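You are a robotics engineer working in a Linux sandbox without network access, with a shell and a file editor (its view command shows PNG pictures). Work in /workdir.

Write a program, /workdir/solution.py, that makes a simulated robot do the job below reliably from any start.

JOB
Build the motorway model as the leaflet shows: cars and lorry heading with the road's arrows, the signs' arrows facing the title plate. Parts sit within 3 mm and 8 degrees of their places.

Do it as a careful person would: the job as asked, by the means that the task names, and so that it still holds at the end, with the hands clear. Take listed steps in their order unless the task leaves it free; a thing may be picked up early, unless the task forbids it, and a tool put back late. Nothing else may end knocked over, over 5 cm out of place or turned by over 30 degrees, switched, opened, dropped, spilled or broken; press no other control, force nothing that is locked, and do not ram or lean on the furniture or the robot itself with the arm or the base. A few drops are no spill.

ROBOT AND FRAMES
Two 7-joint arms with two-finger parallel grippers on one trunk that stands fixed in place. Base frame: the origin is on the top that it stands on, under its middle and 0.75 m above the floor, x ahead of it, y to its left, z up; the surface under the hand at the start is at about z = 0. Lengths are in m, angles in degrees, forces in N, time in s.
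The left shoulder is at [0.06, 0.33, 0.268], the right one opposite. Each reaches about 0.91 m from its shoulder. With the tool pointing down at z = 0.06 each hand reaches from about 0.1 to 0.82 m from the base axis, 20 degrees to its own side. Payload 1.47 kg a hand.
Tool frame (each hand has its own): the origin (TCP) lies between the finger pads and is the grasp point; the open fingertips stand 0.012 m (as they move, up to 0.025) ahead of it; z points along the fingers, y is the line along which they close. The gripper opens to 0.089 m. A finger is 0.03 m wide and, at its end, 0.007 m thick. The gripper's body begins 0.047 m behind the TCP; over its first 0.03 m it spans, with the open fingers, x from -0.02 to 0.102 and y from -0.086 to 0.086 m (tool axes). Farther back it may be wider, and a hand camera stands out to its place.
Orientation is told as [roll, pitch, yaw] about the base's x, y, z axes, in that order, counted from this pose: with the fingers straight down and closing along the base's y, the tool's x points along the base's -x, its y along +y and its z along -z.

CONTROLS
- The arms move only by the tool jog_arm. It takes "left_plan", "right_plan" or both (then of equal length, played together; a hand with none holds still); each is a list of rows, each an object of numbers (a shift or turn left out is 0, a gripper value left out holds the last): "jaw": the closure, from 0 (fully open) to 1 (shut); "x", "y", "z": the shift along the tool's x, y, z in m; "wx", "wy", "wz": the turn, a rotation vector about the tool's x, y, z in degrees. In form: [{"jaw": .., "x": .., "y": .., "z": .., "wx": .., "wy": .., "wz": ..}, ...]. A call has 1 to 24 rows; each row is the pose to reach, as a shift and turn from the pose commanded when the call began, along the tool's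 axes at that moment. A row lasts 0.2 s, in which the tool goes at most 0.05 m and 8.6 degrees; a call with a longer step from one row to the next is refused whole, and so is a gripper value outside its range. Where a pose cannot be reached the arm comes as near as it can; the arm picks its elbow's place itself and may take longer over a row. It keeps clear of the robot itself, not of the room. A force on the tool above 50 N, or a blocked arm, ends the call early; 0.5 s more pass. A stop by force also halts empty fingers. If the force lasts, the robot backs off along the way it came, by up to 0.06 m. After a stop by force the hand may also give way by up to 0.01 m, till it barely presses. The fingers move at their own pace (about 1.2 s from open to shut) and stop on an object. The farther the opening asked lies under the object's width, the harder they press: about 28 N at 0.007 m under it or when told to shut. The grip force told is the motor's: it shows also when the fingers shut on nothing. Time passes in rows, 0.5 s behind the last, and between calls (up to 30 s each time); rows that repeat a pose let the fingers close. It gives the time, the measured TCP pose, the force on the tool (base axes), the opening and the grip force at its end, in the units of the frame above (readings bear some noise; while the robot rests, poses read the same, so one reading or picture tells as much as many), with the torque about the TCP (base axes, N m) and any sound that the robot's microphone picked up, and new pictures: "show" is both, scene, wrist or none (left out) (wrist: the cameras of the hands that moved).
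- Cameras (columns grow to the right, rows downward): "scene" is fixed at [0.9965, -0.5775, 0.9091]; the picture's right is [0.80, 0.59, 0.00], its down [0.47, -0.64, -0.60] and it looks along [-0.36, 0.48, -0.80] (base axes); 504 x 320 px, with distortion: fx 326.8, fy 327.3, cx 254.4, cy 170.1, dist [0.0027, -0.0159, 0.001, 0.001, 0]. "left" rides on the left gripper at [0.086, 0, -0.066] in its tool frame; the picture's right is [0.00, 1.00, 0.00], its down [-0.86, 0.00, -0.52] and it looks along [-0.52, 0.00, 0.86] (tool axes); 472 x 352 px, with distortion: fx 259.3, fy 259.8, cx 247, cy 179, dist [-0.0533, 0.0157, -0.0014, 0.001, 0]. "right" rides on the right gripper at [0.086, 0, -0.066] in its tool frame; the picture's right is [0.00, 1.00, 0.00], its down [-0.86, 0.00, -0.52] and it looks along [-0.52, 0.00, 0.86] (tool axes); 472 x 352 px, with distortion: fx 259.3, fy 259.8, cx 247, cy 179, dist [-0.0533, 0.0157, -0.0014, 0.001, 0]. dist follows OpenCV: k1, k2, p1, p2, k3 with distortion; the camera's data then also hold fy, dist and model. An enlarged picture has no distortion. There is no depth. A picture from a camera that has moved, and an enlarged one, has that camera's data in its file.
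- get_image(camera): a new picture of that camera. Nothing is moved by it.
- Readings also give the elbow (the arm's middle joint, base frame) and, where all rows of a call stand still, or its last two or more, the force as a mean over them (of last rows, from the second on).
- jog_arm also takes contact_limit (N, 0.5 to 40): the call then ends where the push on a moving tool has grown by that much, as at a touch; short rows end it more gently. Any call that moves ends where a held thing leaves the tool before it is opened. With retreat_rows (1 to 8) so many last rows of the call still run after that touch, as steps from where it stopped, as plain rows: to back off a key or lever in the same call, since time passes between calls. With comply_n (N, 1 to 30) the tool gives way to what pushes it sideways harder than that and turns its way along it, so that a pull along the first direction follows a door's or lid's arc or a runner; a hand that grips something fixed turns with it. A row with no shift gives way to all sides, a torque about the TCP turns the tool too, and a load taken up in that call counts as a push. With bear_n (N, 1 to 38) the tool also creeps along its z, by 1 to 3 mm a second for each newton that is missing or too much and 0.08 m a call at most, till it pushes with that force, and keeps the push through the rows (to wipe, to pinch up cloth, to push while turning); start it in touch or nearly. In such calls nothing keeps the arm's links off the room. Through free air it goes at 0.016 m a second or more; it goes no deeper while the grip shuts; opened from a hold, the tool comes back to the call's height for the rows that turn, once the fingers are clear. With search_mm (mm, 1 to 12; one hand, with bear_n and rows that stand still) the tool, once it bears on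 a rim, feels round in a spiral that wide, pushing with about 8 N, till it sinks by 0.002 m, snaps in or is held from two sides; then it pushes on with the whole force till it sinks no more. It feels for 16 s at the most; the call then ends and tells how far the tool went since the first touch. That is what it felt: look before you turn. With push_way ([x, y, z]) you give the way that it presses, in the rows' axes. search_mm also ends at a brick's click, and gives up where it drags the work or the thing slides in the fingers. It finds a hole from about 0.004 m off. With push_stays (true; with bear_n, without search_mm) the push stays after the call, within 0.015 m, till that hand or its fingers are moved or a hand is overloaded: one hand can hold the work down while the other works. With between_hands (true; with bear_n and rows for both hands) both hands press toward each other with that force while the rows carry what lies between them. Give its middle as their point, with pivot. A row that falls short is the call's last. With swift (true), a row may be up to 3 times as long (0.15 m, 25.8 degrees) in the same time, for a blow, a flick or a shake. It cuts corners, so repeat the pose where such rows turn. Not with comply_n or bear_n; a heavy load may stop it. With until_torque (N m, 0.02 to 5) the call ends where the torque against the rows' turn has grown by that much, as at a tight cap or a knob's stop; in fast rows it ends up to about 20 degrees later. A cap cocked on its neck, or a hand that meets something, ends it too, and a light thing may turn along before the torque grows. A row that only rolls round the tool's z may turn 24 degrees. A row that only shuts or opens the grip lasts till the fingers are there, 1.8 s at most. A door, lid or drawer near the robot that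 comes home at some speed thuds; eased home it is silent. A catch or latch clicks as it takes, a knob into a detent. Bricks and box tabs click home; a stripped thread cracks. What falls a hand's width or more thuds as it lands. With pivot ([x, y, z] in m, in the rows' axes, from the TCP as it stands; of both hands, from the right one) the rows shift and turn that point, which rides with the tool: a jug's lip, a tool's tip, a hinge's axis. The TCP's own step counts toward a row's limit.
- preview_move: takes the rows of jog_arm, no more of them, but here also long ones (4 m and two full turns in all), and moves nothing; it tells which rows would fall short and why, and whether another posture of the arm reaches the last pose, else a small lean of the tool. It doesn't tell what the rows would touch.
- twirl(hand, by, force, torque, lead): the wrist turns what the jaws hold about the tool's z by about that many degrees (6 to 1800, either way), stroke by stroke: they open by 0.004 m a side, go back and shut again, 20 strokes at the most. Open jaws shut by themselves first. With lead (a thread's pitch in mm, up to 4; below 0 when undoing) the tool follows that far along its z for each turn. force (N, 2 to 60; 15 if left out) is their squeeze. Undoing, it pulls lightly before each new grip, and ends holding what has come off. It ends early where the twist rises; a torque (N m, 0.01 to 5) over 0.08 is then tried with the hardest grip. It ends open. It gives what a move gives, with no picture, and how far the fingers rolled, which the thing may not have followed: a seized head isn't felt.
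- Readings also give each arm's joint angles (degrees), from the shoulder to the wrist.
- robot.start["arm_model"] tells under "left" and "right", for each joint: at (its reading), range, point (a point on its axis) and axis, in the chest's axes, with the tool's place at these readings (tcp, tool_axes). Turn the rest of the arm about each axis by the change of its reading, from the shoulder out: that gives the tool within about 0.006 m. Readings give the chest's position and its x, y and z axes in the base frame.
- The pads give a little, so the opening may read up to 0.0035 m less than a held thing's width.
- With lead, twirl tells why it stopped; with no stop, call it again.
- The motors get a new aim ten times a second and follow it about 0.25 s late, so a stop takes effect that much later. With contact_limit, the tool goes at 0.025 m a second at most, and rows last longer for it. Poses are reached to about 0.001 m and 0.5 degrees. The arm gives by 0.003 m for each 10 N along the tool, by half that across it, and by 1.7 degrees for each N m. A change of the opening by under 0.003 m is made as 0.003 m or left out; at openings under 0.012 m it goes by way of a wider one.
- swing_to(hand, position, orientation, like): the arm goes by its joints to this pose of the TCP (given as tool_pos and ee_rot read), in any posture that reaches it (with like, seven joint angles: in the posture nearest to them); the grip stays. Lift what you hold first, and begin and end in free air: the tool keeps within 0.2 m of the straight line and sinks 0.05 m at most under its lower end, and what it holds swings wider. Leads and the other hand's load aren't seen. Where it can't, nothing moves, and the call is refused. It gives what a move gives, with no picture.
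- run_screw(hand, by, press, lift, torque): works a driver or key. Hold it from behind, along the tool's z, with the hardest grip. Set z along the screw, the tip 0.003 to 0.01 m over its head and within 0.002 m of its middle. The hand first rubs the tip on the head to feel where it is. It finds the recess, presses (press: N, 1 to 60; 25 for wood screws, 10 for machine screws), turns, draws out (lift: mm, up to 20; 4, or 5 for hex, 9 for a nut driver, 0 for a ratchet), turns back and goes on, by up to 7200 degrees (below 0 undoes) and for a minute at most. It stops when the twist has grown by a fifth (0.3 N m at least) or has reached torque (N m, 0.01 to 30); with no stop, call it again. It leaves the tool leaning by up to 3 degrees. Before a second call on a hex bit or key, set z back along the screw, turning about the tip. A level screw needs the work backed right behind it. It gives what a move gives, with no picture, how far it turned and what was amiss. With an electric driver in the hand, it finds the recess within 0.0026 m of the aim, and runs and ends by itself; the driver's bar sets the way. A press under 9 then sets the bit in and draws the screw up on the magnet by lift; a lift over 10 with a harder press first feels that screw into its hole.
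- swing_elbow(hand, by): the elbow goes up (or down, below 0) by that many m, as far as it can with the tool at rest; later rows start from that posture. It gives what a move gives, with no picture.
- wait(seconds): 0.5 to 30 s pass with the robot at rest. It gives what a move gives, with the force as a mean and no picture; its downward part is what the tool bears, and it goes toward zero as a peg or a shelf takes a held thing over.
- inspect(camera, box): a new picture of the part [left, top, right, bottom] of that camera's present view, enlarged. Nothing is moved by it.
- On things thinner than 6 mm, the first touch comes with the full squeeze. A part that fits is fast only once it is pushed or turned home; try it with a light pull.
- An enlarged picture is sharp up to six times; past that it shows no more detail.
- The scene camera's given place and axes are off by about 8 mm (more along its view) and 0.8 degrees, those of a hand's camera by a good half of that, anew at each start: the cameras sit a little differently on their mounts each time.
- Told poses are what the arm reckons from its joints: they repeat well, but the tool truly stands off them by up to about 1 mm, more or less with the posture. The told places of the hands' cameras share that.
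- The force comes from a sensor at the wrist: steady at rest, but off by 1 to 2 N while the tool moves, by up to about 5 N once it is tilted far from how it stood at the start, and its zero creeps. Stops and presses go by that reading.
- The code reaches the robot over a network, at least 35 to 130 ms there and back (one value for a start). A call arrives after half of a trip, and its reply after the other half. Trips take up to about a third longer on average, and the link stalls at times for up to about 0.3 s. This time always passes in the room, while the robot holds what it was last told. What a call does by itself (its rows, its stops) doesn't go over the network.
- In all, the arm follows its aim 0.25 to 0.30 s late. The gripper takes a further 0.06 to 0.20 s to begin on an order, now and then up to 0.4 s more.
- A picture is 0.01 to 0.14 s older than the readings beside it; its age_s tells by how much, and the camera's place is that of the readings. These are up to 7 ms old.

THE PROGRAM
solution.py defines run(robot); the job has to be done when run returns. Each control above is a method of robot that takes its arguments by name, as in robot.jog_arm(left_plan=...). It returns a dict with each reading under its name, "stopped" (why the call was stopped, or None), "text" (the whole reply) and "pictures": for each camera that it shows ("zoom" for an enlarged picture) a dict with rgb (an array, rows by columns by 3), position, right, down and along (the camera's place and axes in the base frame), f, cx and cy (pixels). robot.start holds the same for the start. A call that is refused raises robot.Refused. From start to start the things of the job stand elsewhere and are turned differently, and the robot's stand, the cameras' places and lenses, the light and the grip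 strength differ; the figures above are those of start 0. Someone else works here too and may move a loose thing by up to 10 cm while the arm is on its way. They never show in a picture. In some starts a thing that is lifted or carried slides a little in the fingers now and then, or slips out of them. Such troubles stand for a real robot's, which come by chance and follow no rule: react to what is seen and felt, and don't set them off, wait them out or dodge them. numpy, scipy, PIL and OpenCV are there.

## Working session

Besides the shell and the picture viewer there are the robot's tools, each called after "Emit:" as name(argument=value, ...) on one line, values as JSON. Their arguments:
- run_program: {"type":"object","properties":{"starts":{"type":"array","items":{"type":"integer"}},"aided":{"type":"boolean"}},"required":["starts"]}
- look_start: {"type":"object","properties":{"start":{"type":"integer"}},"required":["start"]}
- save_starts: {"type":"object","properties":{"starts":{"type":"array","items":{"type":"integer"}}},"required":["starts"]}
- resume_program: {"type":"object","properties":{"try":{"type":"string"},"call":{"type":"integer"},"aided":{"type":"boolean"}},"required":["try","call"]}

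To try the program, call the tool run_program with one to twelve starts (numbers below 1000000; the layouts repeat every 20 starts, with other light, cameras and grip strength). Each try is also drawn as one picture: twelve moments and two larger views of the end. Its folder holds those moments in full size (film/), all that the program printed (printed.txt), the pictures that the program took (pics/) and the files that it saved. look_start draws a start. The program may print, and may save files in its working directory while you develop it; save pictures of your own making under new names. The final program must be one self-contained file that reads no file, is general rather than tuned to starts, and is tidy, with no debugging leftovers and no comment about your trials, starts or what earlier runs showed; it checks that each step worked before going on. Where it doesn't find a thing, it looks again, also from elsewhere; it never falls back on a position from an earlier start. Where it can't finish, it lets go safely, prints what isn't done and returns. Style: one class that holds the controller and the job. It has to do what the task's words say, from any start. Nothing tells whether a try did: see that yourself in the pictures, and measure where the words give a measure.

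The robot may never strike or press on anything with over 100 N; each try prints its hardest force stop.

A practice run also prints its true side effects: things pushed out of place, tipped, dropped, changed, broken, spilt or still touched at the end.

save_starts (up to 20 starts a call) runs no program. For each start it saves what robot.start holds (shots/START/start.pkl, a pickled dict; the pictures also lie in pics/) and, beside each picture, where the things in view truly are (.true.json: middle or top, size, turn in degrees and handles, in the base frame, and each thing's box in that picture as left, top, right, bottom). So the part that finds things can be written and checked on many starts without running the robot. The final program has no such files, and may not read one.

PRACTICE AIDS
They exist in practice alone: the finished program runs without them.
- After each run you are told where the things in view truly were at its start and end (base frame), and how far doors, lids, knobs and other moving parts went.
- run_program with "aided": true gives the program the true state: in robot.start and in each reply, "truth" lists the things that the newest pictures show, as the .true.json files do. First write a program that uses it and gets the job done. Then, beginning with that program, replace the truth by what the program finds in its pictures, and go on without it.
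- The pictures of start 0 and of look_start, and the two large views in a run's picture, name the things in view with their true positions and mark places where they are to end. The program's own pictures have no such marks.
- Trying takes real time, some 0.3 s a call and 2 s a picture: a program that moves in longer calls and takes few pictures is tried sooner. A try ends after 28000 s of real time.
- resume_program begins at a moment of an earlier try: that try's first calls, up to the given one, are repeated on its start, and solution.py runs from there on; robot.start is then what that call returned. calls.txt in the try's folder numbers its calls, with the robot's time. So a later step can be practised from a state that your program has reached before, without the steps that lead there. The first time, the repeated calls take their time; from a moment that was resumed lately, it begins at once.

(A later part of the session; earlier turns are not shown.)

```bash
cd /workdir && cat src/c_vision.py src/d_search.py
```

```text
# ---------------------------------------------------------------- pictures

DARK = 25.0  # added to the brightness that contrasts are measured against


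def project(view, points):
    """Pixels and depths of points given in the camera's axes."""
    depth = np.maximum(points[..., 2], 1e-3)
    return points[..., :2] / depth[..., None] * view.f + view.centre, depth


def in_picture(view, pixels, border=2):
    rows, columns = view.image.shape[:2]
    return ((pixels[..., 0] > border) & (pixels[..., 0] < columns - 1 - border)
            & (pixels[..., 1] > border) & (pixels[..., 1] < rows - 1 - border))


def hidden(planes, points, eye, margin):
    """Whether a solid, swollen by the margin, stands between the points and the eye."""
    near = points @ planes[:, :3].T + planes[:, 3] - margin
    far = planes[:, :3] @ eye + planes[:, 3] - margin
    crossing = near / np.where(np.abs(near - far) < 1e-12, 1e-12, near - far)
    enters = np.where(near > 0, np.where(far > 0, 2, crossing), 0).max(1)
    return enters < np.where((near <= 0) & (far > 0), crossing, 1).min(1)


def unblocked(points, eye, blockers):
    """Which points no blocker, a shape with its pose in the points' axes, hides."""
    clear = np.ones(len(points), bool)
    for shape, pose in blockers:
        back = inverse(pose)
        spots, source = carry(back, points), carry(back, eye[None])[0]
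        miss = np.linalg.norm(np.cross(shape.middle - source, unit(spots - source)), axis=1)
        near = np.flatnonzero(miss < np.linalg.norm(shape.size) / 2 + 2 * MM)
        for planes in shape.planes if len(near) else ():
            clear[near[hidden(planes, spots[near], source, 0.8 * MM)]] = False
    return clear


def facing_edges(shape, eye, index=slice(None)):
    """For one eye or many: which edge samples show, where they lie and which way is across them."""
    sight = unit(eye[..., None, :] - shape.points[index])
    one, two = (shape.one[index] * sight).sum(-1), (shape.two[index] * sight).sum(-1)
    rim = (one > 0) != (two > 0)
    across = unit(np.cross(shape.along[index], sight))
    across *= np.where((across * shape.out[index]).sum(-1) < 0, -1, 1)[..., None]
    bulge = np.where(rim[..., None], across, shape.out[index])
    shown = rim | shape.sharp[index] & (np.minimum(one, two) > 0.15)
    return shown, shape.points[index] + shape.rounding[index, None] * bulge, across


def visible(shape, pose, view, points, shown, owner=-1):
    """Which of the shown points lie in the view, hidden by no solid but their owner."""
    seen = inverse(view.pose) @ pose
    eye = inverse(seen)[:3, 3]
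    pixels, depth = project(view, carry(seen, points))
    keep = shown & in_picture(view, pixels, 3) & (depth > 0.02)
    for k, planes in enumerate(shape.planes):
        rest = keep & (owner != k)
        keep[rest] = ~hidden(planes, points[rest], eye, -0.25 * MM)
    blockers = [(other, inverse(pose) @ place) for other, place in view.blockers]
    keep[keep] = unblocked(points[keep], eye, blockers)
    return keep, pixels[keep], depth[keep]


def outline(shape, pose, view):
    """The edge samples that the view shows, with pixels, normals and how a step moves them."""
    seen = inverse(view.pose) @ pose
    shown, points, across = facing_edges(shape, inverse(seen)[:3, 3])
    keep, pixels, depth = visible(shape, pose, view, points, shown, shape.owner)
    across, points = across[keep], points[keep]
    tilt = (across @ seen[:3, :3].T)[:, :2]
    gain = view.f / depth / np.linalg.norm(tilt, axis=1)
    return Record(index=np.flatnonzero(keep), pixels=pixels, normals=unit(tilt), gain=gain,
                  slope=np.c_[across, np.cross(points, across)] * gain[:, None])


def contrast(view, line, brighter, reach):
    """How sharply the picture changes across each edge sample, pixel by pixel along its normal."""
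    steps = np.arange(-reach - 3, reach + 4)
    along = line.normals[:, ::-1] * [-1, 1]
    profile = 0
    for aside in (-1.5, 0, 1.5):
        spots = (line.pixels + aside * along)[:, None] + steps[:, None] * line.normals[:, None]
        profile = profile + cv2.remap(view.image, spots.astype(np.float32), None, cv2.INTER_LINEAR,
                                      borderMode=cv2.BORDER_REPLICATE)
    light = profile[..., 0]
    change = (profile[:, 2:-4] - profile[:, 4:-2]) / 2
    ridge = (light[:, 2:-4] + light[:, 3:-3] + light[:, 4:-2]) / 6 - (light[:, :-6] + light[:, 6:]) / 4
    kind = brighter[:, None]
    strength = np.where(kind == 0, np.linalg.norm(change, axis=2),
                        np.sign(kind) * np.where(np.abs(kind) == RIDGE, ridge, change[..., 0]))
    return np.maximum(strength, 0) / (light.mean(1, keepdims=True) + 3 * DARK)


def match(view, line, brighter, spread):
    """Each sample's distance to the likeliest edge within about the spread (pixels), and that
    edge's worth from 0 to 1."""
    reach = int(2.5 * spread) + 2
    strength = contrast(view, line, brighter, reach)
    before, here, after = strength[:, :-2], strength[:, 1:-1], strength[:, 2:]
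    peak = (here >= before) & (here > after)
    place = np.arange(1 - reach, reach) + np.clip(
        0.5 * (after - before) / np.maximum(2 * here - before - after, 1e-6), -0.5, 0.5)
    worth = peak * here ** 2 / (here ** 2 + view.faint ** 2)
    rank = worth * (here + 1e-6) ** 0.3 * np.exp(-0.5 * (place / spread) ** 2)
    best = np.arange(len(rank)), rank.argmax(1)
    return place[best], worth[best]


def fit(shape, pose, views, guess, weights, spreads=(3, 2, 1, 0.5, 0.3)):
    """Moves a pose till the shape's edges lie on those in the views.

    The guess holds the pose with its weights; the spreads (mm) tell how far off the edges are
    sought in each round."""
    result = Record(pose=pose, weights=np.zeros((6, 6)), support=0.0, count=0)
    for spread in spreads:
        slopes, gaps, worths, scales = [], [], [], []
        for view in views:
            line = outline(shape, result.pose, view)
            if len(line.index):
                scale = max(spread * MM * np.median(line.gain), 0.9)
                gap, worth = match(view, line, shape.brighter[line.index], scale)
                slopes.append(line.slope), gaps.append(gap), worths.append(worth)
                scales.append(np.full(len(gap), scale))
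        if not slopes:
            break
        slope, gap, worth, scale = map(np.concatenate, (slopes, gaps, worths, scales))
        pull, step = offset(result.pose, guess), np.zeros(6)
        for narrowing in (1.0, 0.8, 0.6, 0.6):
            weight = worth / (1 + ((gap - slope @ step) / (narrowing * scale)) ** 2) ** 2 / scale ** 2
            result.weights = slope.T @ (slope * weight[:, None]) / 2
            step = np.linalg.solve(result.weights + weights, slope.T @ (weight * gap) / 2 + weights @ pull)
        result.pose, result.count = nudged(result.pose, step), len(gap)
        result.support = np.mean(worth * np.exp(-0.5 * ((gap - slope @ step) / scale) ** 2))
    return result


def with_blockers(view, blockers):
    return Record(**{**vars(view), "blockers": blockers, "clear": None})


def showing(shape, pose, views):
    """The nearest few of the views that have a shape at this pose in their picture."""
    middle = middle_of(shape, pose)
    near = [view for view in views if np.linalg.norm(view.pose[:3, 3] - middle) < 0.55
            and in_picture(view, project(view, carry(inverse(view.pose), middle[None])[0])[0], 0)]
    return sorted(near, key=lambda view: np.linalg.norm(view.pose[:3, 3] - middle) / view.f)[:4]


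def camera_pose(picture):
    axes = np.array([picture["right"], picture["down"], picture["along"]]).T
    return frame(picture["position"], Rotation.from_matrix(axes).as_matrix())


def develop(picture):
    """A view without distortion, as brightness and two colour differences."""
    rgb, f, centre = picture["rgb"], picture["f"], np.array([picture["cx"], picture["cy"]])
    if "dist" in picture:
        lens = np.array([[f, 0, centre[0]], [0, picture["fy"], centre[1]], [0, 0, 1]])
        ideal = np.array([[f, 0, centre[0]], [0, f, centre[1]], [0, 0, 1]])
        rgb = cv2.undistort(rgb, lens, np.array(picture["dist"], float), None, ideal)
    smooth = cv2.GaussianBlur(rgb.astype(np.float32), (0, 0), 0.7)
    image = smooth @ np.float32([[0.3, 1, 0.5], [0.5, -1, 0.5], [0.2, 0, -1]])
    change = np.linalg.norm(image[:, 2:] - image[:, :-2], axis=2) / 2
    grain = np.median(change / (image[:, 1:-1, 0] + DARK))
    return Record(rgb=smooth, image=image, f=f, centre=centre, faint=max(2 * grain, 0.008), maps={},
                  pose=camera_pose(picture), blockers=[], clear=None)


# ---------------------------------------------------------------- searching

# Each paint looks like some mix of two colours, give or take a spread in hue.
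PAINTS = {
    "grey": ((99, 118, 131), (125, 126, 122), 0.08), "white": ((122, 141, 153), (150, 151, 146), 0.08),
    "dark": ((33, 38, 45), (42, 42, 42), 0.12), "road": ((50, 58, 66), (70, 73, 74), 0.08),
    "grass": ((42, 75, 36), (68, 85, 62), 0.1), "green": ((40, 85, 36), (58, 80, 52), 0.11),
    "red": ((150, 32, 30), (95, 55, 55), 0.14), "yellow": ((170, 140, 25), (135, 120, 60), 0.12),
    "blue": ((22, 58, 122), (70, 100, 145), 0.14), "teal": ((8, 85, 58), (52, 90, 74), 0.13),
    "orange": ((165, 88, 15), (150, 105, 50), 0.13), "brown": ((52, 44, 38), (46, 44, 42), 0.09),
    "azure": ((15, 70, 112), (54, 100, 144), 0.14), "mat": ((76, 71, 60), (160, 122, 80), 0.06),
}
BINS = 8  # directions of edges


def hue(rgb):
    logs = np.log(np.asarray(rgb, np.float32) + 8)
    return logs[..., ::2] - logs[..., 1:2]


def swell(image, radius):
    size = 2 * int(radius) + 1
    return cv2.dilate(image, cv2.getStructuringElement(cv2.MORPH_ELLIPSE, (size, size)))


def paint_map(view, paint):
    """How well each pixel agrees with a paint, from 0 to 1."""
    if paint not in view.maps:
        first, second, spread = PAINTS[paint]
        away, way = hue(view.rgb) - hue(first), hue(second) - hue(first)
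        away -= np.clip(away @ way / (way @ way), 0, 1)[..., None] * way
        misfit = (away ** 2).sum(-1) / spread ** 2
        lighter = np.log((view.rgb.sum(-1) + 24) / (sum(first) + 24))
        misfit += (np.maximum(lighter - 0.7, 0) / 0.5) ** 2 * (paint in ("dark", "brown"))
        misfit += (np.maximum(-lighter - 0.8, 0) / 0.3) ** 2
        view.maps[paint] = np.exp(-misfit / 2).astype(np.float32)
    return view.maps[paint]


def edge_maps(view, radius):
    """For each direction, how clear an edge runs that way within the radius of each pixel."""
    if radius not in view.maps:
        dx, dy = (cv2.Sobel(view.image, -1, *order, ksize=1) / 2 for order in ((1, 0), (0, 1)))
        double = (dx * dx - dy * dy).sum(-1) + 2j * (dx * dy).sum(-1)
        strength = np.sqrt(np.abs(double)) / (view.image[..., 0] + DARK)
        angle = np.angle(double) / 2
        grid = np.stack(np.meshgrid(*map(np.arange, strength.shape[::-1])), -1).astype(np.float32)
        normal = np.stack([np.cos(angle), np.sin(angle)], -1).astype(np.float32)
        worth = strength ** 2 / (strength ** 2 + (2 * view.faint) ** 2)
        for side in (1, -1):
            worth *= strength >= cv2.remap(strength, grid + side * normal, None, cv2.INTER_LINEAR)
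        maps = np.array([swell((worth * np.maximum(np.cos(2 * (angle - k * np.pi / BINS)), 0) ** 2)
                               .astype(np.float32), radius) for k in range(BINS)])
        maps = np.array([cv2.GaussianBlur(m, (0, 0), 0.4 * radius) for m in maps])
        maps -= 0.5 * cv2.GaussianBlur(maps.mean(0), (0, 0), 3.0 * radius)
        view.maps[radius] = maps.astype(np.float16)
    return view.maps[radius]


def direction_bins(normals):
    return np.round(np.arctan2(normals[..., 1], normals[..., 0]) * BINS / np.pi).astype(int) % BINS


def sample(image, pixels):
    rows, columns = image.shape[-2:]
    return image[..., np.clip(pixels[..., 1] + 0.5, 0, rows - 1).astype(int),
                 np.clip(pixels[..., 0] + 0.5, 0, columns - 1).astype(int)]


def sees(view, points, border=6):
    """Which points near the table the view shows past what blocks it."""
    if view.clear is None:
        rows, columns = view.image.shape[:2]
        pixels = np.stack(np.meshgrid(np.arange(0, columns, 4), np.arange(0, rows, 4)), -1)
        rays = np.insert((pixels - view.centre) / view.f, 2, 1, -1) @ view.pose[:3, :3].T
        eye = view.pose[:3, 3]
        ground = eye + rays * (eye[2] - 0.025) / np.maximum(-rays[..., 2:], 0.1)
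        view.clear = unblocked(ground.reshape(-1, 3), eye, view.blockers).reshape(pixels.shape[:2])
    pixels, depth = project(view, carry(inverse(view.pose), points))
    return in_picture(view, pixels, border) & sample(view.clear, pixels / 4), pixels, depth


def appraise(shape, pose, views):
    """How well the edges and colours in the views bear out a pose, and how much of it they show."""
    edges, colours, share = [], [], 0.0
    for view in views:
        line = outline(shape, pose, view)
        sight = unit((inverse(pose) @ view.pose)[:3, 3] - shape.skin)
        front = (shape.normals * sight).sum(1) > 0.25
        keep, pixels, _ = visible(shape, pose, view, shape.skin, front)
        if len(line.index) and keep.any():
            radius = int(np.clip(shape.slack * np.median(line.gain), 1, 3))
            found = sample(edge_maps(view, radius), line.pixels)
            edges.append(found[direction_bins(line.normals), np.arange(len(line.index))])
            colours += [sample(paint_map(view, paint), pixels[shape.paint[keep] == paint])
                        for paint in np.unique(shape.paint[keep])]
            share += keep.sum() / front.sum()
    if not edges:
        return Record(edges=0.0, colours=0.0, share=0.0, score=0.0)
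    edges, colours = np.concatenate(edges).mean(dtype=float), np.concatenate(colours).mean(dtype=float)
    return Record(edges=edges, colours=colours, share=share, score=max(edges, 0) * np.sqrt(colours))


def match_tile(shape, poses, spots, view, step):
    """Scores the poses, moved to each of some spots that lie close together, in one view."""
    seen = inverse(view.pose) @ frame(spots.mean(0)) @ poses
    eyes = inverse(seen)[:, :3, 3]
    known, pixels, depth = sees(view, np.r_[spots, spots.mean(0)[None]] + middle_of(shape, poses[0]))
    radius = max(int(round(0.7 * step * view.f / depth[-1])), 1)
    rows, columns = view.image.shape[:2]

    def mean(maps, layers, points, shown):
        shown[:, 0] = True
        pose, index = np.nonzero(shown)
        at = np.round(project(view, carry(seen, points))[0][pose, index]).astype(np.int32)
        moved = np.round(pixels[:-1] - pixels[-1]).astype(np.int32)
        u, v = (at[:, 0] + moved[:, :1]).clip(0, columns - 1), (at[:, 1] + moved[:, 1:]).clip(0, rows - 1)
        values = maps.take((layers[pose, index].astype(np.int32) * rows + v) * columns + u)
        counts = shown.sum(1)
        return np.add.reduceat(values, np.cumsum(counts) - counts, 1, np.float32) / counts

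    shown, points, across = facing_edges(shape, eyes, slice(None, None, len(shape.points) // 200 + 1))
    edges = mean(edge_maps(view, radius), direction_bins(across @ seen[:, :3, :3].swapaxes(1, 2)),
                 points, shown)
    some = slice(None, None, len(shape.skin) // 80 + 1)
    paints, layers = np.unique(shape.paint[some], return_inverse=True)
    shown = (shape.normals[some] * unit(eyes[:, None] - shape.skin[some])).sum(-1) > 0.25
    colours = mean(np.array([paint_map(view, paint) for paint in paints]),
                   np.broadcast_to(layers, shown.shape), shape.skin[some], shown)
    return known[:-1, None] * np.maximum(edges, 0) * np.sqrt(colours), known[:-1]


def sift(shape, rest, spots, views, step):
    """The spots where the views show the shape's main colour, and edges near by."""
    paints, counts = np.unique(shape.paint, return_counts=True)
    votes, looks = np.zeros(len(spots)), np.zeros(len(spots))
    for view in views:
        known, pixels, depth = sees(view, spots + middle_of(shape, rest))
        if known.any():
            scale = view.f / np.median(depth[known])
            painted = swell(paint_map(view, paints[counts.argmax()]), 1.3 * step * scale + 1)
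            width = 2 * int((0.5 * np.median(shape.size) + step) * scale) + 1
            lively = cv2.dilate(edge_maps(view, 1).astype(np.float32).max(0), np.ones((width, width)))
            votes += known * sample((painted > 0.4) & (lively > 0.45), pixels)
            looks += known
    return spots[votes > 0.6 * looks]


def propose(shape, rest, sweep, spots, views, step):
    """Likely poses with their scores: the shape at rest on one of the spots, which are a step
    apart, and turned by up to the sweep (degrees)."""
    radius = np.linalg.norm(carry(rest, shape.corners)[:, :2], axis=1).max()
    count = int(np.ceil(np.radians(sweep) * radius / (1.5 * step))) + 1
    poses = turn("z", np.arange(count) * sweep / count) @ rest
    tiles = np.unique(np.floor(spots[:, :2] / (9 * step)), axis=0, return_inverse=True)[1].ravel()
    known, _, depths = map(np.array, zip(*[sees(view, spots + middle_of(shape, rest)) for view in views]))
    detail = known * np.array([[view.f] for view in views]) / depths
    found = []
    for tile in (tiles == k for k in np.unique(tiles)):
        results = [match_tile(shape, poses, spots[tile], views[k], step)
                   for k in np.argsort(-detail[:, tile].sum(1))[:2] if known[k, tile].any()]
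        if results:
            scores = sum(r[0] for r in results) / (sum(r[1] for r in results)[:, None] + 0.3)
            for sector in np.array_split(np.arange(count), min(count, max(sweep // 90, 1))):
                pose = sector[scores[:, sector].max(0).argmax()]
                spot = scores[:, pose].argmax()
                found.append((scores[spot, pose], frame(spots[tile][spot]) @ poses[pose]))
    return found


def best_fit(shape, guesses, views, millimetres, degrees, spreads, parent=np.eye(4)):
    """The best of the fits from some guesses, with its score. The guesses may be off by so much
    along and about the parent's axes; the first is preferred a little."""
    results = []
    for guess in guesses:
        weights = trust(millimetres, degrees, inverse(parent) @ guess)
        found = fit(shape, guess, views, guess, weights, spreads)
        verdict = appraise(shape, found.pose, views)
        found.score, found.share = verdict.score, verdict.share
        results.append(found)
    return max(results, key=lambda found: found.score + 0.02 * (found is results[0]))


def likeliest(proposals, count):
    return [pose for _, pose in sorted(proposals, key=lambda proposal: -proposal[0])[:count]]


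def seek(shape, rest, sweep, spots, views, step):
    """The best fit of a large thing that rests on one of the spots, in views that may be some
    millimetres off."""
    guesses = likeliest(propose(shape, rest, sweep, spots, views, step), 8)
    return best_fit(shape, guesses or [frame(spots.mean(0)) @ rest], views, (15, 15, 8), (0.7, 0.7, 5),
                    step / MM * np.array([1.2, 0.9, 0.6, 0.4, 0.3]))


def levelled(rest, pose):
    """The nearest pose that is the rest, shifted and turned on the level."""
    upright = pose @ inverse(rest)
    return shift(*upright[:2, 3]) @ turn("z", heading(upright)) @ rest


def overlap(one, pose, other, other_pose):
    """The share of one shape's skin that lies in or on another shape."""
    points = carry(inverse(other_pose) @ pose, one.skin[::3])
    return np.any([inside(planes, points, 1.5 * MM) for planes in other.planes], axis=0).mean()


def clash(one, pose, other, other_pose):
    """Whether two shapes take up the same room."""
    return max(overlap(one, pose, other, other_pose), overlap(other, other_pose, one, pose)) > 0.1


def mark_sighting(kind, pose, views):
    """How unevenly bright the line of a kind's mark is, if the views show that it is there;
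    -1 if they show that it is not; else 0."""
    if not kind.mark:
        return 0
    start, end = kind.mark.corners
    across = np.cross(unit(end - start), kind.mark.normal) * MM
    points = np.concatenate([np.linspace(start, end, 45) + k * across for k in (-1.5, 0, 1.5)])
    best, uneven = 0.6, np.nan
    for view in views:
        sight = (inverse(pose) @ view.pose)[:3, 3] - points.mean(0)
        facing = unit(sight) @ kind.mark.normal
        detail = facing * view.f * MM / np.linalg.norm(sight)
        keep, pixels, _ = visible(kind.shape, pose, view, points, np.ones(len(points), bool))
        if facing > 0.4 and detail > best and keep.all():
            light = sample(view.image[..., 0], pixels).reshape(3, -1).mean(0)
            light = np.convolve(light, np.array([1, 2, 3, 3, 2, 1]) / 12, "valid")
            shading = np.linspace(light[:3].mean(), light[-3:].mean(), len(light))
            best, uneven = detail, np.ptp(light - shading) / (light.mean() + DARK)
    return uneven if uneven > 0.26 and best > 0.85 else -1 if uneven < 0.16 else 0


def open_ways(kind, fits, views):
    """Of the fits of a part each way round, those that the views leave open, the best first; and
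    the normals of the faces that have yet to be seen to tell them apart."""
    fits = sorted(fits, key=lambda found: -found.score - 0.03 * found.pose[2, 2])
    if not kind.mark:
        fits = [found for found in fits if found.score > fits[0].score - 0.09]
        return fits, [side * fits[0].pose[:3, 0] for side in (1, -1) if len(fits) > 1]
    fits = [found for found in fits if found.score > fits[0].score - 0.15]
    marks = [mark_sighting(kind, found.pose, views) for found in fits]
    if max(marks) > 0:
        return [fits[np.argmax(marks)]], []
    unseen = [found for found, mark in zip(fits, marks) if mark == 0]
    normals = [found.pose[:3, :3] @ kind.mark.normal for found in unseen]
    return (sorted(unseen or fits, key=lambda found: -round(found.pose[2, 2])),
            [normal for normal in normals if normal[2] > -0.5])
```

```bash
cd /workdir && cat src/e_arms.py; cat tail.py
```

```text
# ---------------------------------------------------------------- arms and grippers

FULL_OPENING = 0.089
PLAY = 0.011  # how much wider than a part the fingers open
STAND_OFF = 0.085  # how far ahead of the tool a part is when it is looked at before a grip
CAMERA = np.array([0.086, 0.0, -0.066])
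WRIST = (0.247, 0.076)  # how far the wrist's axis lies behind the tool's origin, and aside
ARM_LENGTH = 0.643
LINK_RADIUS = 0.048
# Twists of the upper arm, with their costs. The last two turn the shoulder right round.
TWISTS = ((-25, 0.2), (-50, 0.5), (-155, 1.2), (-125, 1.5))
DOWN = turn("y", 180)
# Boxes round the gripper's body, the wrist and the camera (mm, tool axes, the half with y > 0).
BODY = [((-27, 0, -100), (27, 54, -47)), ((-40, 0, -165), (40, 55, -100)),
        ((-46, 0, -290), (46, 46, -165)), ((-62, 0, -127), (-34, 20, -83)),
        ((70, 0, -106), (114, 20, -63)), ((27, 0, -135), (90, 10, -90))]


def arm_model(start, name):
    """An arm at the start. Its camera is told to sit at the mount; the lens is the pose of the
    true camera in the told one's axes."""
    model = start["arm_model"][name]
    chest = frame(start["chest position"], np.transpose(start["chest axes"]))
    tool = chest @ frame(model["tcp"], Rotation.from_matrix(np.transpose(model["tool_axes"])).as_matrix())
    return Record(name=name, zero=np.radians(model["at"]), limits=np.radians(model["range"]).T,
                  points=carry(chest, np.array(model["point"])),
                  axes=unit(np.array(model["axis"]) @ chest[:3, :3].T), tool=tool,
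                  mount=inverse(tool) @ camera_pose(start["pictures"][name]), lens=np.eye(4),
                  aim=tool, load=None, parked=False, failures=[])


def forward(arm, joints):
    """For rows of joint angles: the tool's pose, and a point and the axis of each joint."""
    turns = ((joints - arm.zero)[..., None] * arm.axes).reshape(-1, 3)
    turns = Rotation.from_rotvec(turns).as_matrix().reshape(-1, 7, 3, 3)
    axes, place = np.tile(np.eye(3), (len(joints), 1, 1)), np.zeros(3)
    points, directions = [], []
    for k in range(7):
        points.append(axes @ arm.points[k] + place), directions.append(axes @ arm.axes[k])
        axes = axes @ turns[:, k]
        place = points[-1] - axes @ arm.points[k]
    return frame(place, axes) @ arm.tool, np.stack(points, 1), np.stack(directions, 1)


def reach(arm, tools, near=None, twist=0.0):
    """Joint angles for tool poses, elbow up, and the strain of each posture (infinite where
    the pose is out of reach). The upper arm keeps the twist of the joints near, or the given one."""
    if near is None:
        x, y = (tools[:, :3, 3] - 0.2 * tools[:, :3, 2] - arm.points[0]).T[:2]
        joints = np.tile([0, 0.3 * np.cos(twist), twist, 1.5, 0, 1.2, 0], (len(tools), 1))
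        joints[:, 0] = np.arctan2(y, x) * arm.axes[0, 2] - twist
        roll = inverse(forward(arm, joints)[0]) @ tools
        joints[:, 6] = (np.arctan2(roll[:, 1, 0] - roll[:, 0, 1], roll[:, 0, 0] + roll[:, 1, 1])
                        * (arm.axes[6] @ arm.tool[:3, 2]))
    else:
        joints = np.array(np.broadcast_to(near, (len(tools), 7)))
    for _ in range(12):
        now, points, axes = forward(arm, joints)
        error = np.c_[tools[:, :3, 3] - now[:, :3, 3],
                      0.15 * np.cross(now[:, :3, :3], tools[:, :3, :3], axis=1).sum(2)]
        slopes = np.concatenate([np.cross(axes, now[:, None, :3, 3] - points), 0.3 * axes], 2)
        slopes[:, 2] = 0
        square = slopes.swapaxes(1, 2) @ slopes
        step = (slopes @ np.linalg.solve(square + 1e-4 * np.eye(6), error[..., None]))[..., 0]
        joints += step / np.maximum(np.abs(step).max(1, keepdims=True) / 0.5, 1)
        joints[:, 3] = np.maximum(joints[:, 3], np.radians(30))
    if near is None:
        joints = (joints + np.pi) % (2 * np.pi) - np.pi
    spare = np.minimum(joints - arm.limits[0], arm.limits[1] - joints).min(1)
    agility = np.sqrt(np.abs(np.linalg.eigvalsh(square)[:, 0]))
    strain = 0.5 * shortfall(spare / np.radians(20)) + 0.3 * shortfall(agility / 0.06)
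    return joints, np.where((np.linalg.norm(error, axis=1) < MM) & (spare > 0), strain, np.inf)


def links(arm, joints):
    """The middles of balls that fill the upper arm with its bracket, the forearm and the wrist."""
    _, points, axes = forward(arm, joints)
    shoulder, upper = points[:, 1], unit(points[:, 2] - points[:, 1])
    bracket = [shoulder + along * upper + aside * axes[:, 1] * arm.axes[0, 2]
               for along, aside in product((0, 0.04, 0.08, 0.11), (0, 0.035, 0.065, 0.095))]
    wrist = [points[:, 5] + aside * axes[:, 5] for aside in (-0.05, 0, 0.05)]
    return np.stack([*bracket, *np.linspace(shoulder, points[:, 2], 9)[3:],
                     *np.linspace(points[:, 3], points[:, 4], 9), *wrist], 1)


def cargo(arm, but=None):
    """Points on what the arm holds, in tool axes, unless that is the part to leave out."""
    if arm.load is None or arm.load is but:
        return np.zeros((0, 3))
    cloud = arm.load.shape.cloud
    return carry(arm.held, cloud[::len(cloud) // 150 + 1])


def shortfall(share):
    """The cost of having only this share of the room that is wished."""
    return (1 / np.clip(share, 0.05, 1) - 1) ** 2


def fingertip(opening):
    """How far the fingertips stand ahead of the tool's origin."""
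    return np.sqrt(0.055 ** 2 - (opening / 2 - 0.009) ** 2) - 0.0297


def finger_boxes(opening):
    """Boxes round one finger, from its pad back to its knuckle."""
    half, tip = opening / 2 / MM, fingertip(opening) / MM
    knuckle = 38 + 55 * np.sin(np.arcsin((half - 9) / 55) + 0.54)
    return np.array([((-16, half, tip - 41), (16, half + 7, tip)),
                     ((-9, half, tip - 41), (9, half + 13, tip - 9)),
                     ((-15, half, tip - 75), (15, half + 18, tip - 39)),
                     ((-8, half, tip - 75), (8, half + 33, tip - 46)),
                     ((-8, half, -90), (8, knuckle, tip - 57))]) * MM


def gripper(shut, opened=0.0, drawn_back=0.0):
    """Boxes round the half of the gripper with y > 0, as it opens and then draws back."""
    one, two = finger_boxes(shut), finger_boxes(max(opened, shut))
    fingers = np.stack([np.minimum(one, two)[:, 0], np.maximum(one, two)[:, 1]], 1)
    boxes = np.concatenate([fingers, np.array(BODY) * MM])
    boxes[:, 0, 2] -= drawn_back
    return boxes


def lattice(boxes):
    """Points on the gripper's boxes and on their mirror images."""
    points = np.concatenate([
        list(product(*[np.linspace(a, b, 2 + int((b - a) / step)) for a, b in box.T]))
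        for box, step in zip(boxes, [0.02] + [0.06] * len(boxes))])
    return np.concatenate([points, points * [1, -1, 1]])


def gripper_gap(points, boxes):
    """The distance of points, in tool axes, from the gripper."""
    return box_gap(np.where([False, True, False], np.abs(points), points), boxes)


@lru_cache(None)
def fingers(millimetres):
    """The shape of both fingers at this opening, as far as they block the camera."""
    return build([block("dark", x, sorted(side * y), z) for side in (1, -1)
                  for x, y, z in finger_boxes(millimetres * MM).swapaxes(1, 2) / MM], (), 10, 20)


def grips_of(kind):
    """For each pair of faces of a kind of part: its width, how far the fingers open for it, the
    tool's poses in the part's axes and the cost of each."""
    if kind.grips is None:
        kind.grips = []
        for hold in kind.holds:
            width = hold[1] * MM
            opened = max(width + PLAY, 0.016)
            poses, costs = map(np.concatenate, zip(*[
                grips_at(kind.shape, hold, opened, tilt, flip)
                for tilt, flip in product(range(-180, 180, 15), (0, 180))]))
            kind.grips += [Record(width=width, opened=opened, poses=turned @ poses, costs=costs)
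                           for turned in kind.turns[:(kind.folds + 1) // 2]]
    return kind.grips


def grips_at(shape, hold, opened, tilt, flip):
    """Grips from one direction; they cost more as the pads get less of the faces, or get them
    off balance."""
    name, width, one, two, extra = hold
    axis = "xyz".index(name)
    face = np.array(list(product(*[np.linspace(a, b, 2 + int((b - a) / 2.5)) for a, b in (one, two)])))
    face = np.insert(face, axis, width / 2 if name == "z" else 0, 1)
    across = {"x": turn("z", 90), "y": np.eye(4), "z": turn("x", 90)}[name]
    axes = (across @ turn("y", 180 + tilt) @ turn("z", flip))[:3, :3]
    x, _, z = ((face - face.mean(0)) @ axes).T
    steps = int((x.max() + 10) / 6)
    aside, depth = np.array(list(product(
        np.arange(-steps, steps + 1) * 6.0,
        np.arange(z.min() + 2.5, z.max() + 13, max(1.5, z.max() / 6))))).T
    bite = np.minimum(15 - np.abs(x - aside[:, None]), depth[:, None] - z)
    touch = (bite > 0) & (depth[:, None] - z < 40)
    count = np.maximum(touch.sum(1), 1)
    most = len(face) * min(1, 30 / (one[1] - one[0])) * min(1, 40 / (two[1] - two[0]))
    lever = np.linalg.norm(touch @ face[:, :2] / count[:, None], axis=1)
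    cost = (extra + 1.2 * np.maximum(1 - count / most, 0) + (lever / 20) ** 2
            + (3.5 / np.maximum((bite * touch).max(1), 0.1)) ** 2
            + 0.3 * ((touch @ x / count - aside) / 15) ** 2 + 0.004 * np.abs(depth))
    places = (face.mean(0) + np.outer(aside, axes[:, 0]) + np.outer(depth, axes[:, 2])) * MM
    cheap = cost < extra + 4
    poses = frame(places[cheap] - fingertip(width * MM) * axes[:, 2], axes)
    cloud = carry(inverse(poses), shape.cloud[::len(shape.cloud) // 300 + 1])
    free = ((gripper_gap(cloud - 2 * MM * UP, gripper((width + 2) * MM, opened)).min(1) > 0)
            & (gripper_gap(cloud, gripper(opened, opened, STAND_OFF)).min(1) > 2 * MM))
    return poses[free], cost[cheap][free]


def rough_cost(arm, shape, poses, grips, easy_tilt):
    """A first cost of each grip on a part at each of some poses: the tool's tilt, and infinite
    where the fingers would be in the floor or the wrist too far from the shoulder."""
    upward = np.einsum("pi,gij->pgj", poses[:, 2], grips.poses)
    tilt = np.degrees(np.arccos(np.clip(-upward[..., 2], -1, 1)))
    lowest = (upward[..., 3] + fingertip(grips.width) * upward[..., 2]
              - 0.016 * np.abs(upward[..., 0]) - grips.opened / 2 * np.abs(upward[..., 1]))
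    floor = carry(poses, shape.corners)[..., 2].min(1, keepdims=True)
    span = (carry(inverse(poses), arm.points[:1])
            - grips.poses[:, :3, 3] + WRIST[0] * grips.poses[:, :3, 2])
    along = (span * grips.poses[:, :3, 2]).sum(-1)
    across = np.sqrt(np.maximum((span ** 2).sum(-1) - along ** 2, 0)) - WRIST[1]
    possible = (tilt < 75) & (lowest > floor + 0.7 * MM) & (np.hypot(along, across) < ARM_LENGTH)
    return np.where(possible, (tilt / easy_tilt) ** 2, np.inf)


def stand_off(shape, grip):
    """The grip, drawn back to where the camera has a good view of the part."""
    return grip @ shift(z=middle_of(shape, inverse(grip))[2] - STAND_OFF)


def viewpoints(targets, distance, slants, step=15):
    """Tool poses from which the camera has one of the targets in the middle of its picture."""
    sights = turn("z", np.arange(0, 360, step))[:, None] @ DOWN @ turn("y", 28 - np.array(slants))
    middle = shift(*CAMERA) @ turn("y", -28) @ shift(z=distance)
    poses = frame(np.reshape(targets, (-1, 1, 3))) @ sights.reshape(-1, 4, 4) @ frame(-middle[:3, 3])
    return poses.reshape(-1, 4, 4)


def in_survey_view(points):
    """Whether points, in the camera's axes, lie well within a survey picture and clear of the
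    open fingers."""
    x, y = np.moveaxis(points[..., :2] / np.maximum(points[..., 2:], MM), -1, 0)
    return (np.abs(x) < 0.6) & (np.abs(y) < 0.44) & ((y < 0.1) | (np.abs(x) < 0.35 + y / 3))


def in_steps(start, poses, length, degrees=8):
    """The way from a pose through some others, in steps short enough for a row."""
    steps = []
    for pose in poses:
        distance, angle = apart(start, pose)
        count = int(max(distance / length, angle / degrees)) + 1
        steps += list(nudged(start, np.outer(np.arange(1, count + 1) / count, offset(start, pose))))
        start = pose
    return np.array(steps)


import time, pickle, os, sys
def _pp(T): return '(%.1f %.1f %.1f | %.1f %.1f %.1f)'%(*(T[:3,3]*1e3),*Rotation.from_matrix(T[:3,:3]).as_euler('xyz',degrees=True))
def _st(o): return '(%.1f %.1f %.1f | %.1f %.1f %.1f)'%(*(o[:3]*1e3),*np.degrees(o[3:]))
_best=best_fit; _last=[]
def best_fit(*a,**k):
    r=_best(*a,**k); _last.append(r); del _last[:-40]; return r
class Logged(Builder):
    save=False
    def read(s,reply):
        s.t=reply['t']; s.reply=reply; return super().read(reply)
    def calibrate(s,view,found):
        super().calibrate(view,found); print(' cal',view.arm.name,'sup %.2f'%found.support,_pp(s.base.pose),_pp(view.arm.lens))
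    def find_leaflet(s):
        super().find_leaflet(); print(' leaf %.2f'%_last[-1].score,_pp(s.leaflet.pose),'mat',_pp(s.mat.pose))
    def find(s,parts,views):
        t=time.time(); super().find(parts,views)
        print(' find %d views %.0fs:'%(len(views),time.time()-t),', '.join(p.name+(' -' if p.pose is None else ' %d,%d,%d/%d'%(*(middle_of(p.shape,p.pose)[:2]*1e3),heading(p.pose),np.degrees(np.arccos(min(p.pose[2,2],1))))) for p in parts))
    def identify(s,part):
        n=s.pictures; super().identify(part); print(' ident',part.name,s.pictures-n,'looks',_pp(part.pose))
    def plan(s,place):
        t=time.time(); m=super().plan(place)
        if not m.arm: return m
        tilt=lambda T:np.degrees(np.arccos(min(-T[2,2],1)))
        print('t%d p%d plan %s %s cost %.1f w%d tilt %d>%d %s %.1fs'%(s.t,s.pictures,m.part.name,m.arm.name,m.cost,m.width*1e3,tilt(m.part.pose@m.grip) if m.part.pose is not None else -1,tilt(m.goal@m.grip),'' if m.place else 'STAGE '+_pp(m.goal),time.time()-t)); return m
    def recheck(s,part,view):
        P=part.pose
        try: super().recheck(part,view)
        finally: print(' recheck p%d %.2f'%(view.number,s.refined.score),'-' if part.pose is None else _st(offset(P,part.pose)))
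    def check_load(s,arm,view):
        H=arm.held
        try: super().check_load(arm,view)
        finally: print(' load w%.1f firm %.2f slid %.2f'%(arm.opening*1e3,_last[-2].score,_last[-1].score),_st(offset(H,arm.held)))
    def check_base(s,view):
        B=s.base.pose
        try: return super().check_base(view)
        finally: print(' base sup %.2f'%_last[-1].support,_st(offset(B,_last[-1].pose)))
    def sits(s,part,view):
        ok=super().sits(part,view); h,o=_last[-2:]; g=_last[-3].pose@inverse(s.base.pose)@part.pose
        print(' sits',part.name,ok,'home %.2f'%h.score,_st(offset(g,h.pose)),'other %.2f'%o.score,_st(offset(g,o.pose))); return ok
    def lower(s,arm,tool,height):
        z=super().lower(arm,tool,height); print(' lowered %.1f'%(z*1e3),np.round((arm.pose[:2,3]-tool[:2,3])*1e3,1)); s.tool=tool; return z
    def let_go(s,arm):
        print(' let go',np.round((arm.pose[:3,3]-s.tool[:3,3])*1e3,1)); return super().let_go(arm)
    def fit_mat(s,shifts):
        super().fit_mat(shifts); print(' mat %.2f'%_last[-1].score,_pp(s.mat.pose),'leaf',_pp(s.leaflet.pose))
    def attempt(s,step,*a):
        def traced(*a):
            try: step(*a)
            except ValueError: import traceback; traceback.print_exc(file=sys.stdout); raise
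        return super().attempt(traced,*a)
    def refine(s,part,guess,views):
        r=super().refine(part,guess,views); s.refined=r; return r
    def review(s,view,but=None):
        before=[p for p in s.standing() if p.place and p.sure]; super().review(view,but)
        for p in before:
            if not p.sure: print(' doubt',p.name,'in view',view.number)
_ways=open_ways
def open_ways(kind,fits,views):
    if len(fits)>1: print('  ways',' '.join('%.2f/up%d/m%.2f'%(f.score,round(f.pose[2,2]),mark_sighting(kind,f.pose,views)) for f in fits),[v.number for v in views])
    return _ways(kind,fits,views)
#--run
import re, traceback
class Spy:
    def __init__(s,robot):
        s.r=robot; s.start=robot.start; s.Refused=robot.Refused; s.n=0; s.f=open('dev_calls.txt','w'); s.b=None; s.truth={}; s.t0=time.time(); s.np=0
        os.makedirs('dev',exist_ok=True); pickle.dump(robot.start,open('dev/start.pkl','wb'))
    def __getattr__(s,name):
        def call(**k):
            s.n+=1; t=time.time(); a={q:v for q,v in k.items() if not q.endswith('_plan')}; h=k.get('hand') or k.get('camera')
            for q in HANDS:
                if q+'_plan' in k: h=q; a['rows']=len(k[q+'_plan']); a['last']={x:round(y,4) for x,y in k[q+'_plan'][-1].items()}
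            for q in ('position','orientation','like','push_way','box'):
                if q in a: a[q]=np.round(a[q],3).tolist()
            try: r=getattr(s.r,name)(**k)
            except s.Refused as e:
                print(s.n,name,a,'REFUSED',e,file=s.f,flush=True); print('  refused',name,e); raise
            h=h if h in HANDS else getattr(s,'h','left'); s.h=h
            if 't' not in r: print('%d r%.0f+%.1f'%(s.n,t-s.t0,time.time()-t),name,h,'picture',s.b and s.b.pictures,file=s.f,flush=True)
            else: print('%d t%.1f r%.0f+%.1f'%(s.n,r['t'],t-s.t0,time.time()-t),name,h,a,'->',r[h+'_tool_pos'],r[h+'_ee_rot'],'F',r[h+'_ft_force'],'M',r[h+'_moment'],'w',r[h+'_grip_width'],r[h+'_gripper_force'],'q',r[h+'_joint angles'],'STOP' if r['stopped'] else '',r['stopped'] or '',file=s.f,flush=True)
            extra=[l for l in r.get('text','').split('\n') if not re.match(r'(left_|right_|t:|chest|left joints allow|right joints allow|$)',l)]
            if name not in('get_image','inspect') and extra: print('     TEXT',' | '.join(extra)[:700],file=s.f,flush=True)
            if r.get('stopped') or 'bear_n' in k: print('  #%d'%s.n,name,{q:v for q,v in a.items() if q in('bear_n','search_mm','contact_limit')},'z %.1f'%(r[h+'_tool_pos'][2]*1e3),'F',r[h+'_ft_force'],'stop:',r['stopped'])
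            if r.get('pictures') and s.b:
                b=s.b; key,p=next(iter(r['pictures'].items()))
                pickle.dump(dict(call=s.n,cam=h,pic=dict(p,rgb=cv2.imencode('.png',p['rgb'])[1]),truth=r.get('truth'),base=b.base.pose,mat=b.mat.pose,leaflet=b.leaflet.pose,
                    arms={a.name:dict(lens=a.lens,mount=a.mount,pose=a.pose,opening=a.opening,load=next((i for i,q in enumerate(b.parts) if q is a.load),None),held=getattr(a,'held',None)) for a in b.arms},
                    parts=[(q.name,q.pose,bool(q.place)) for q in b.parts]),open('dev/%03d.pkl'%b.pictures,'wb'))
            return r
        return call
class Real(Logged):
    setbacks=0
    def extra(s,name,r):
        p=next(iter(r['pictures'].values())); s.robot.n+=1; print(s.robot.n,'extra',name,file=s.robot.f,flush=True)
        pickle.dump(dict(p,rgb=cv2.imencode('.png',p['rgb'])[1]),open('dev/%s%03d.pkl'%(name,s.pictures-1),'wb'))
    def check_load(s,arm,view):
        if EXTRA:
            p=s.robot.start['pictures']['scene']; c=carry(inverse(camera_pose(p)),middle_of(arm.load.shape,arm.pose@arm.held)[None])[0]
            u=np.clip(c[:2]/c[2]*p['f']+[p['cx'],p['cy']],[43,28],[460,291])
            s.extra('s',s.robot.r.inspect(camera='scene',box=np.r_[u-[42,27],u+[42,27]].tolist()))
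        super().check_load(arm,view)
    def pick(s,move):
        super().pick(move)
        if EXTRA: s.extra('g',s.robot.r.get_image(camera=move.arm.name))
    def attempt(s,step,*a):
        ok=super().attempt(step,*a); s.setbacks+=not ok
        if not getattr(s,'ending',0) and (s.setbacks>MAX_SETBACKS or time.time()-s.robot.t0>MAX_REAL): s.ending=1; raise RuntimeError('dev limit')
        return ok
    def work_on(s,place):
        print('-- call %d real %d'%(s.robot.n,time.time()-s.robot.t0)); super().work_on(place)
def run(robot):
    spy=Spy(robot); b=spy.b=Real(spy); k=int(re.search(r'start(\d+)',os.getcwd()).group(1))
    if k in ONLY: b.places=[p for i,p in enumerate(b.places) if i in ONLY[k]]
    b.run(); print('END t %.0f real %.0f pictures %d setbacks %d'%(b.t,time.time()-spy.t0,b.pictures,b.setbacks))
```

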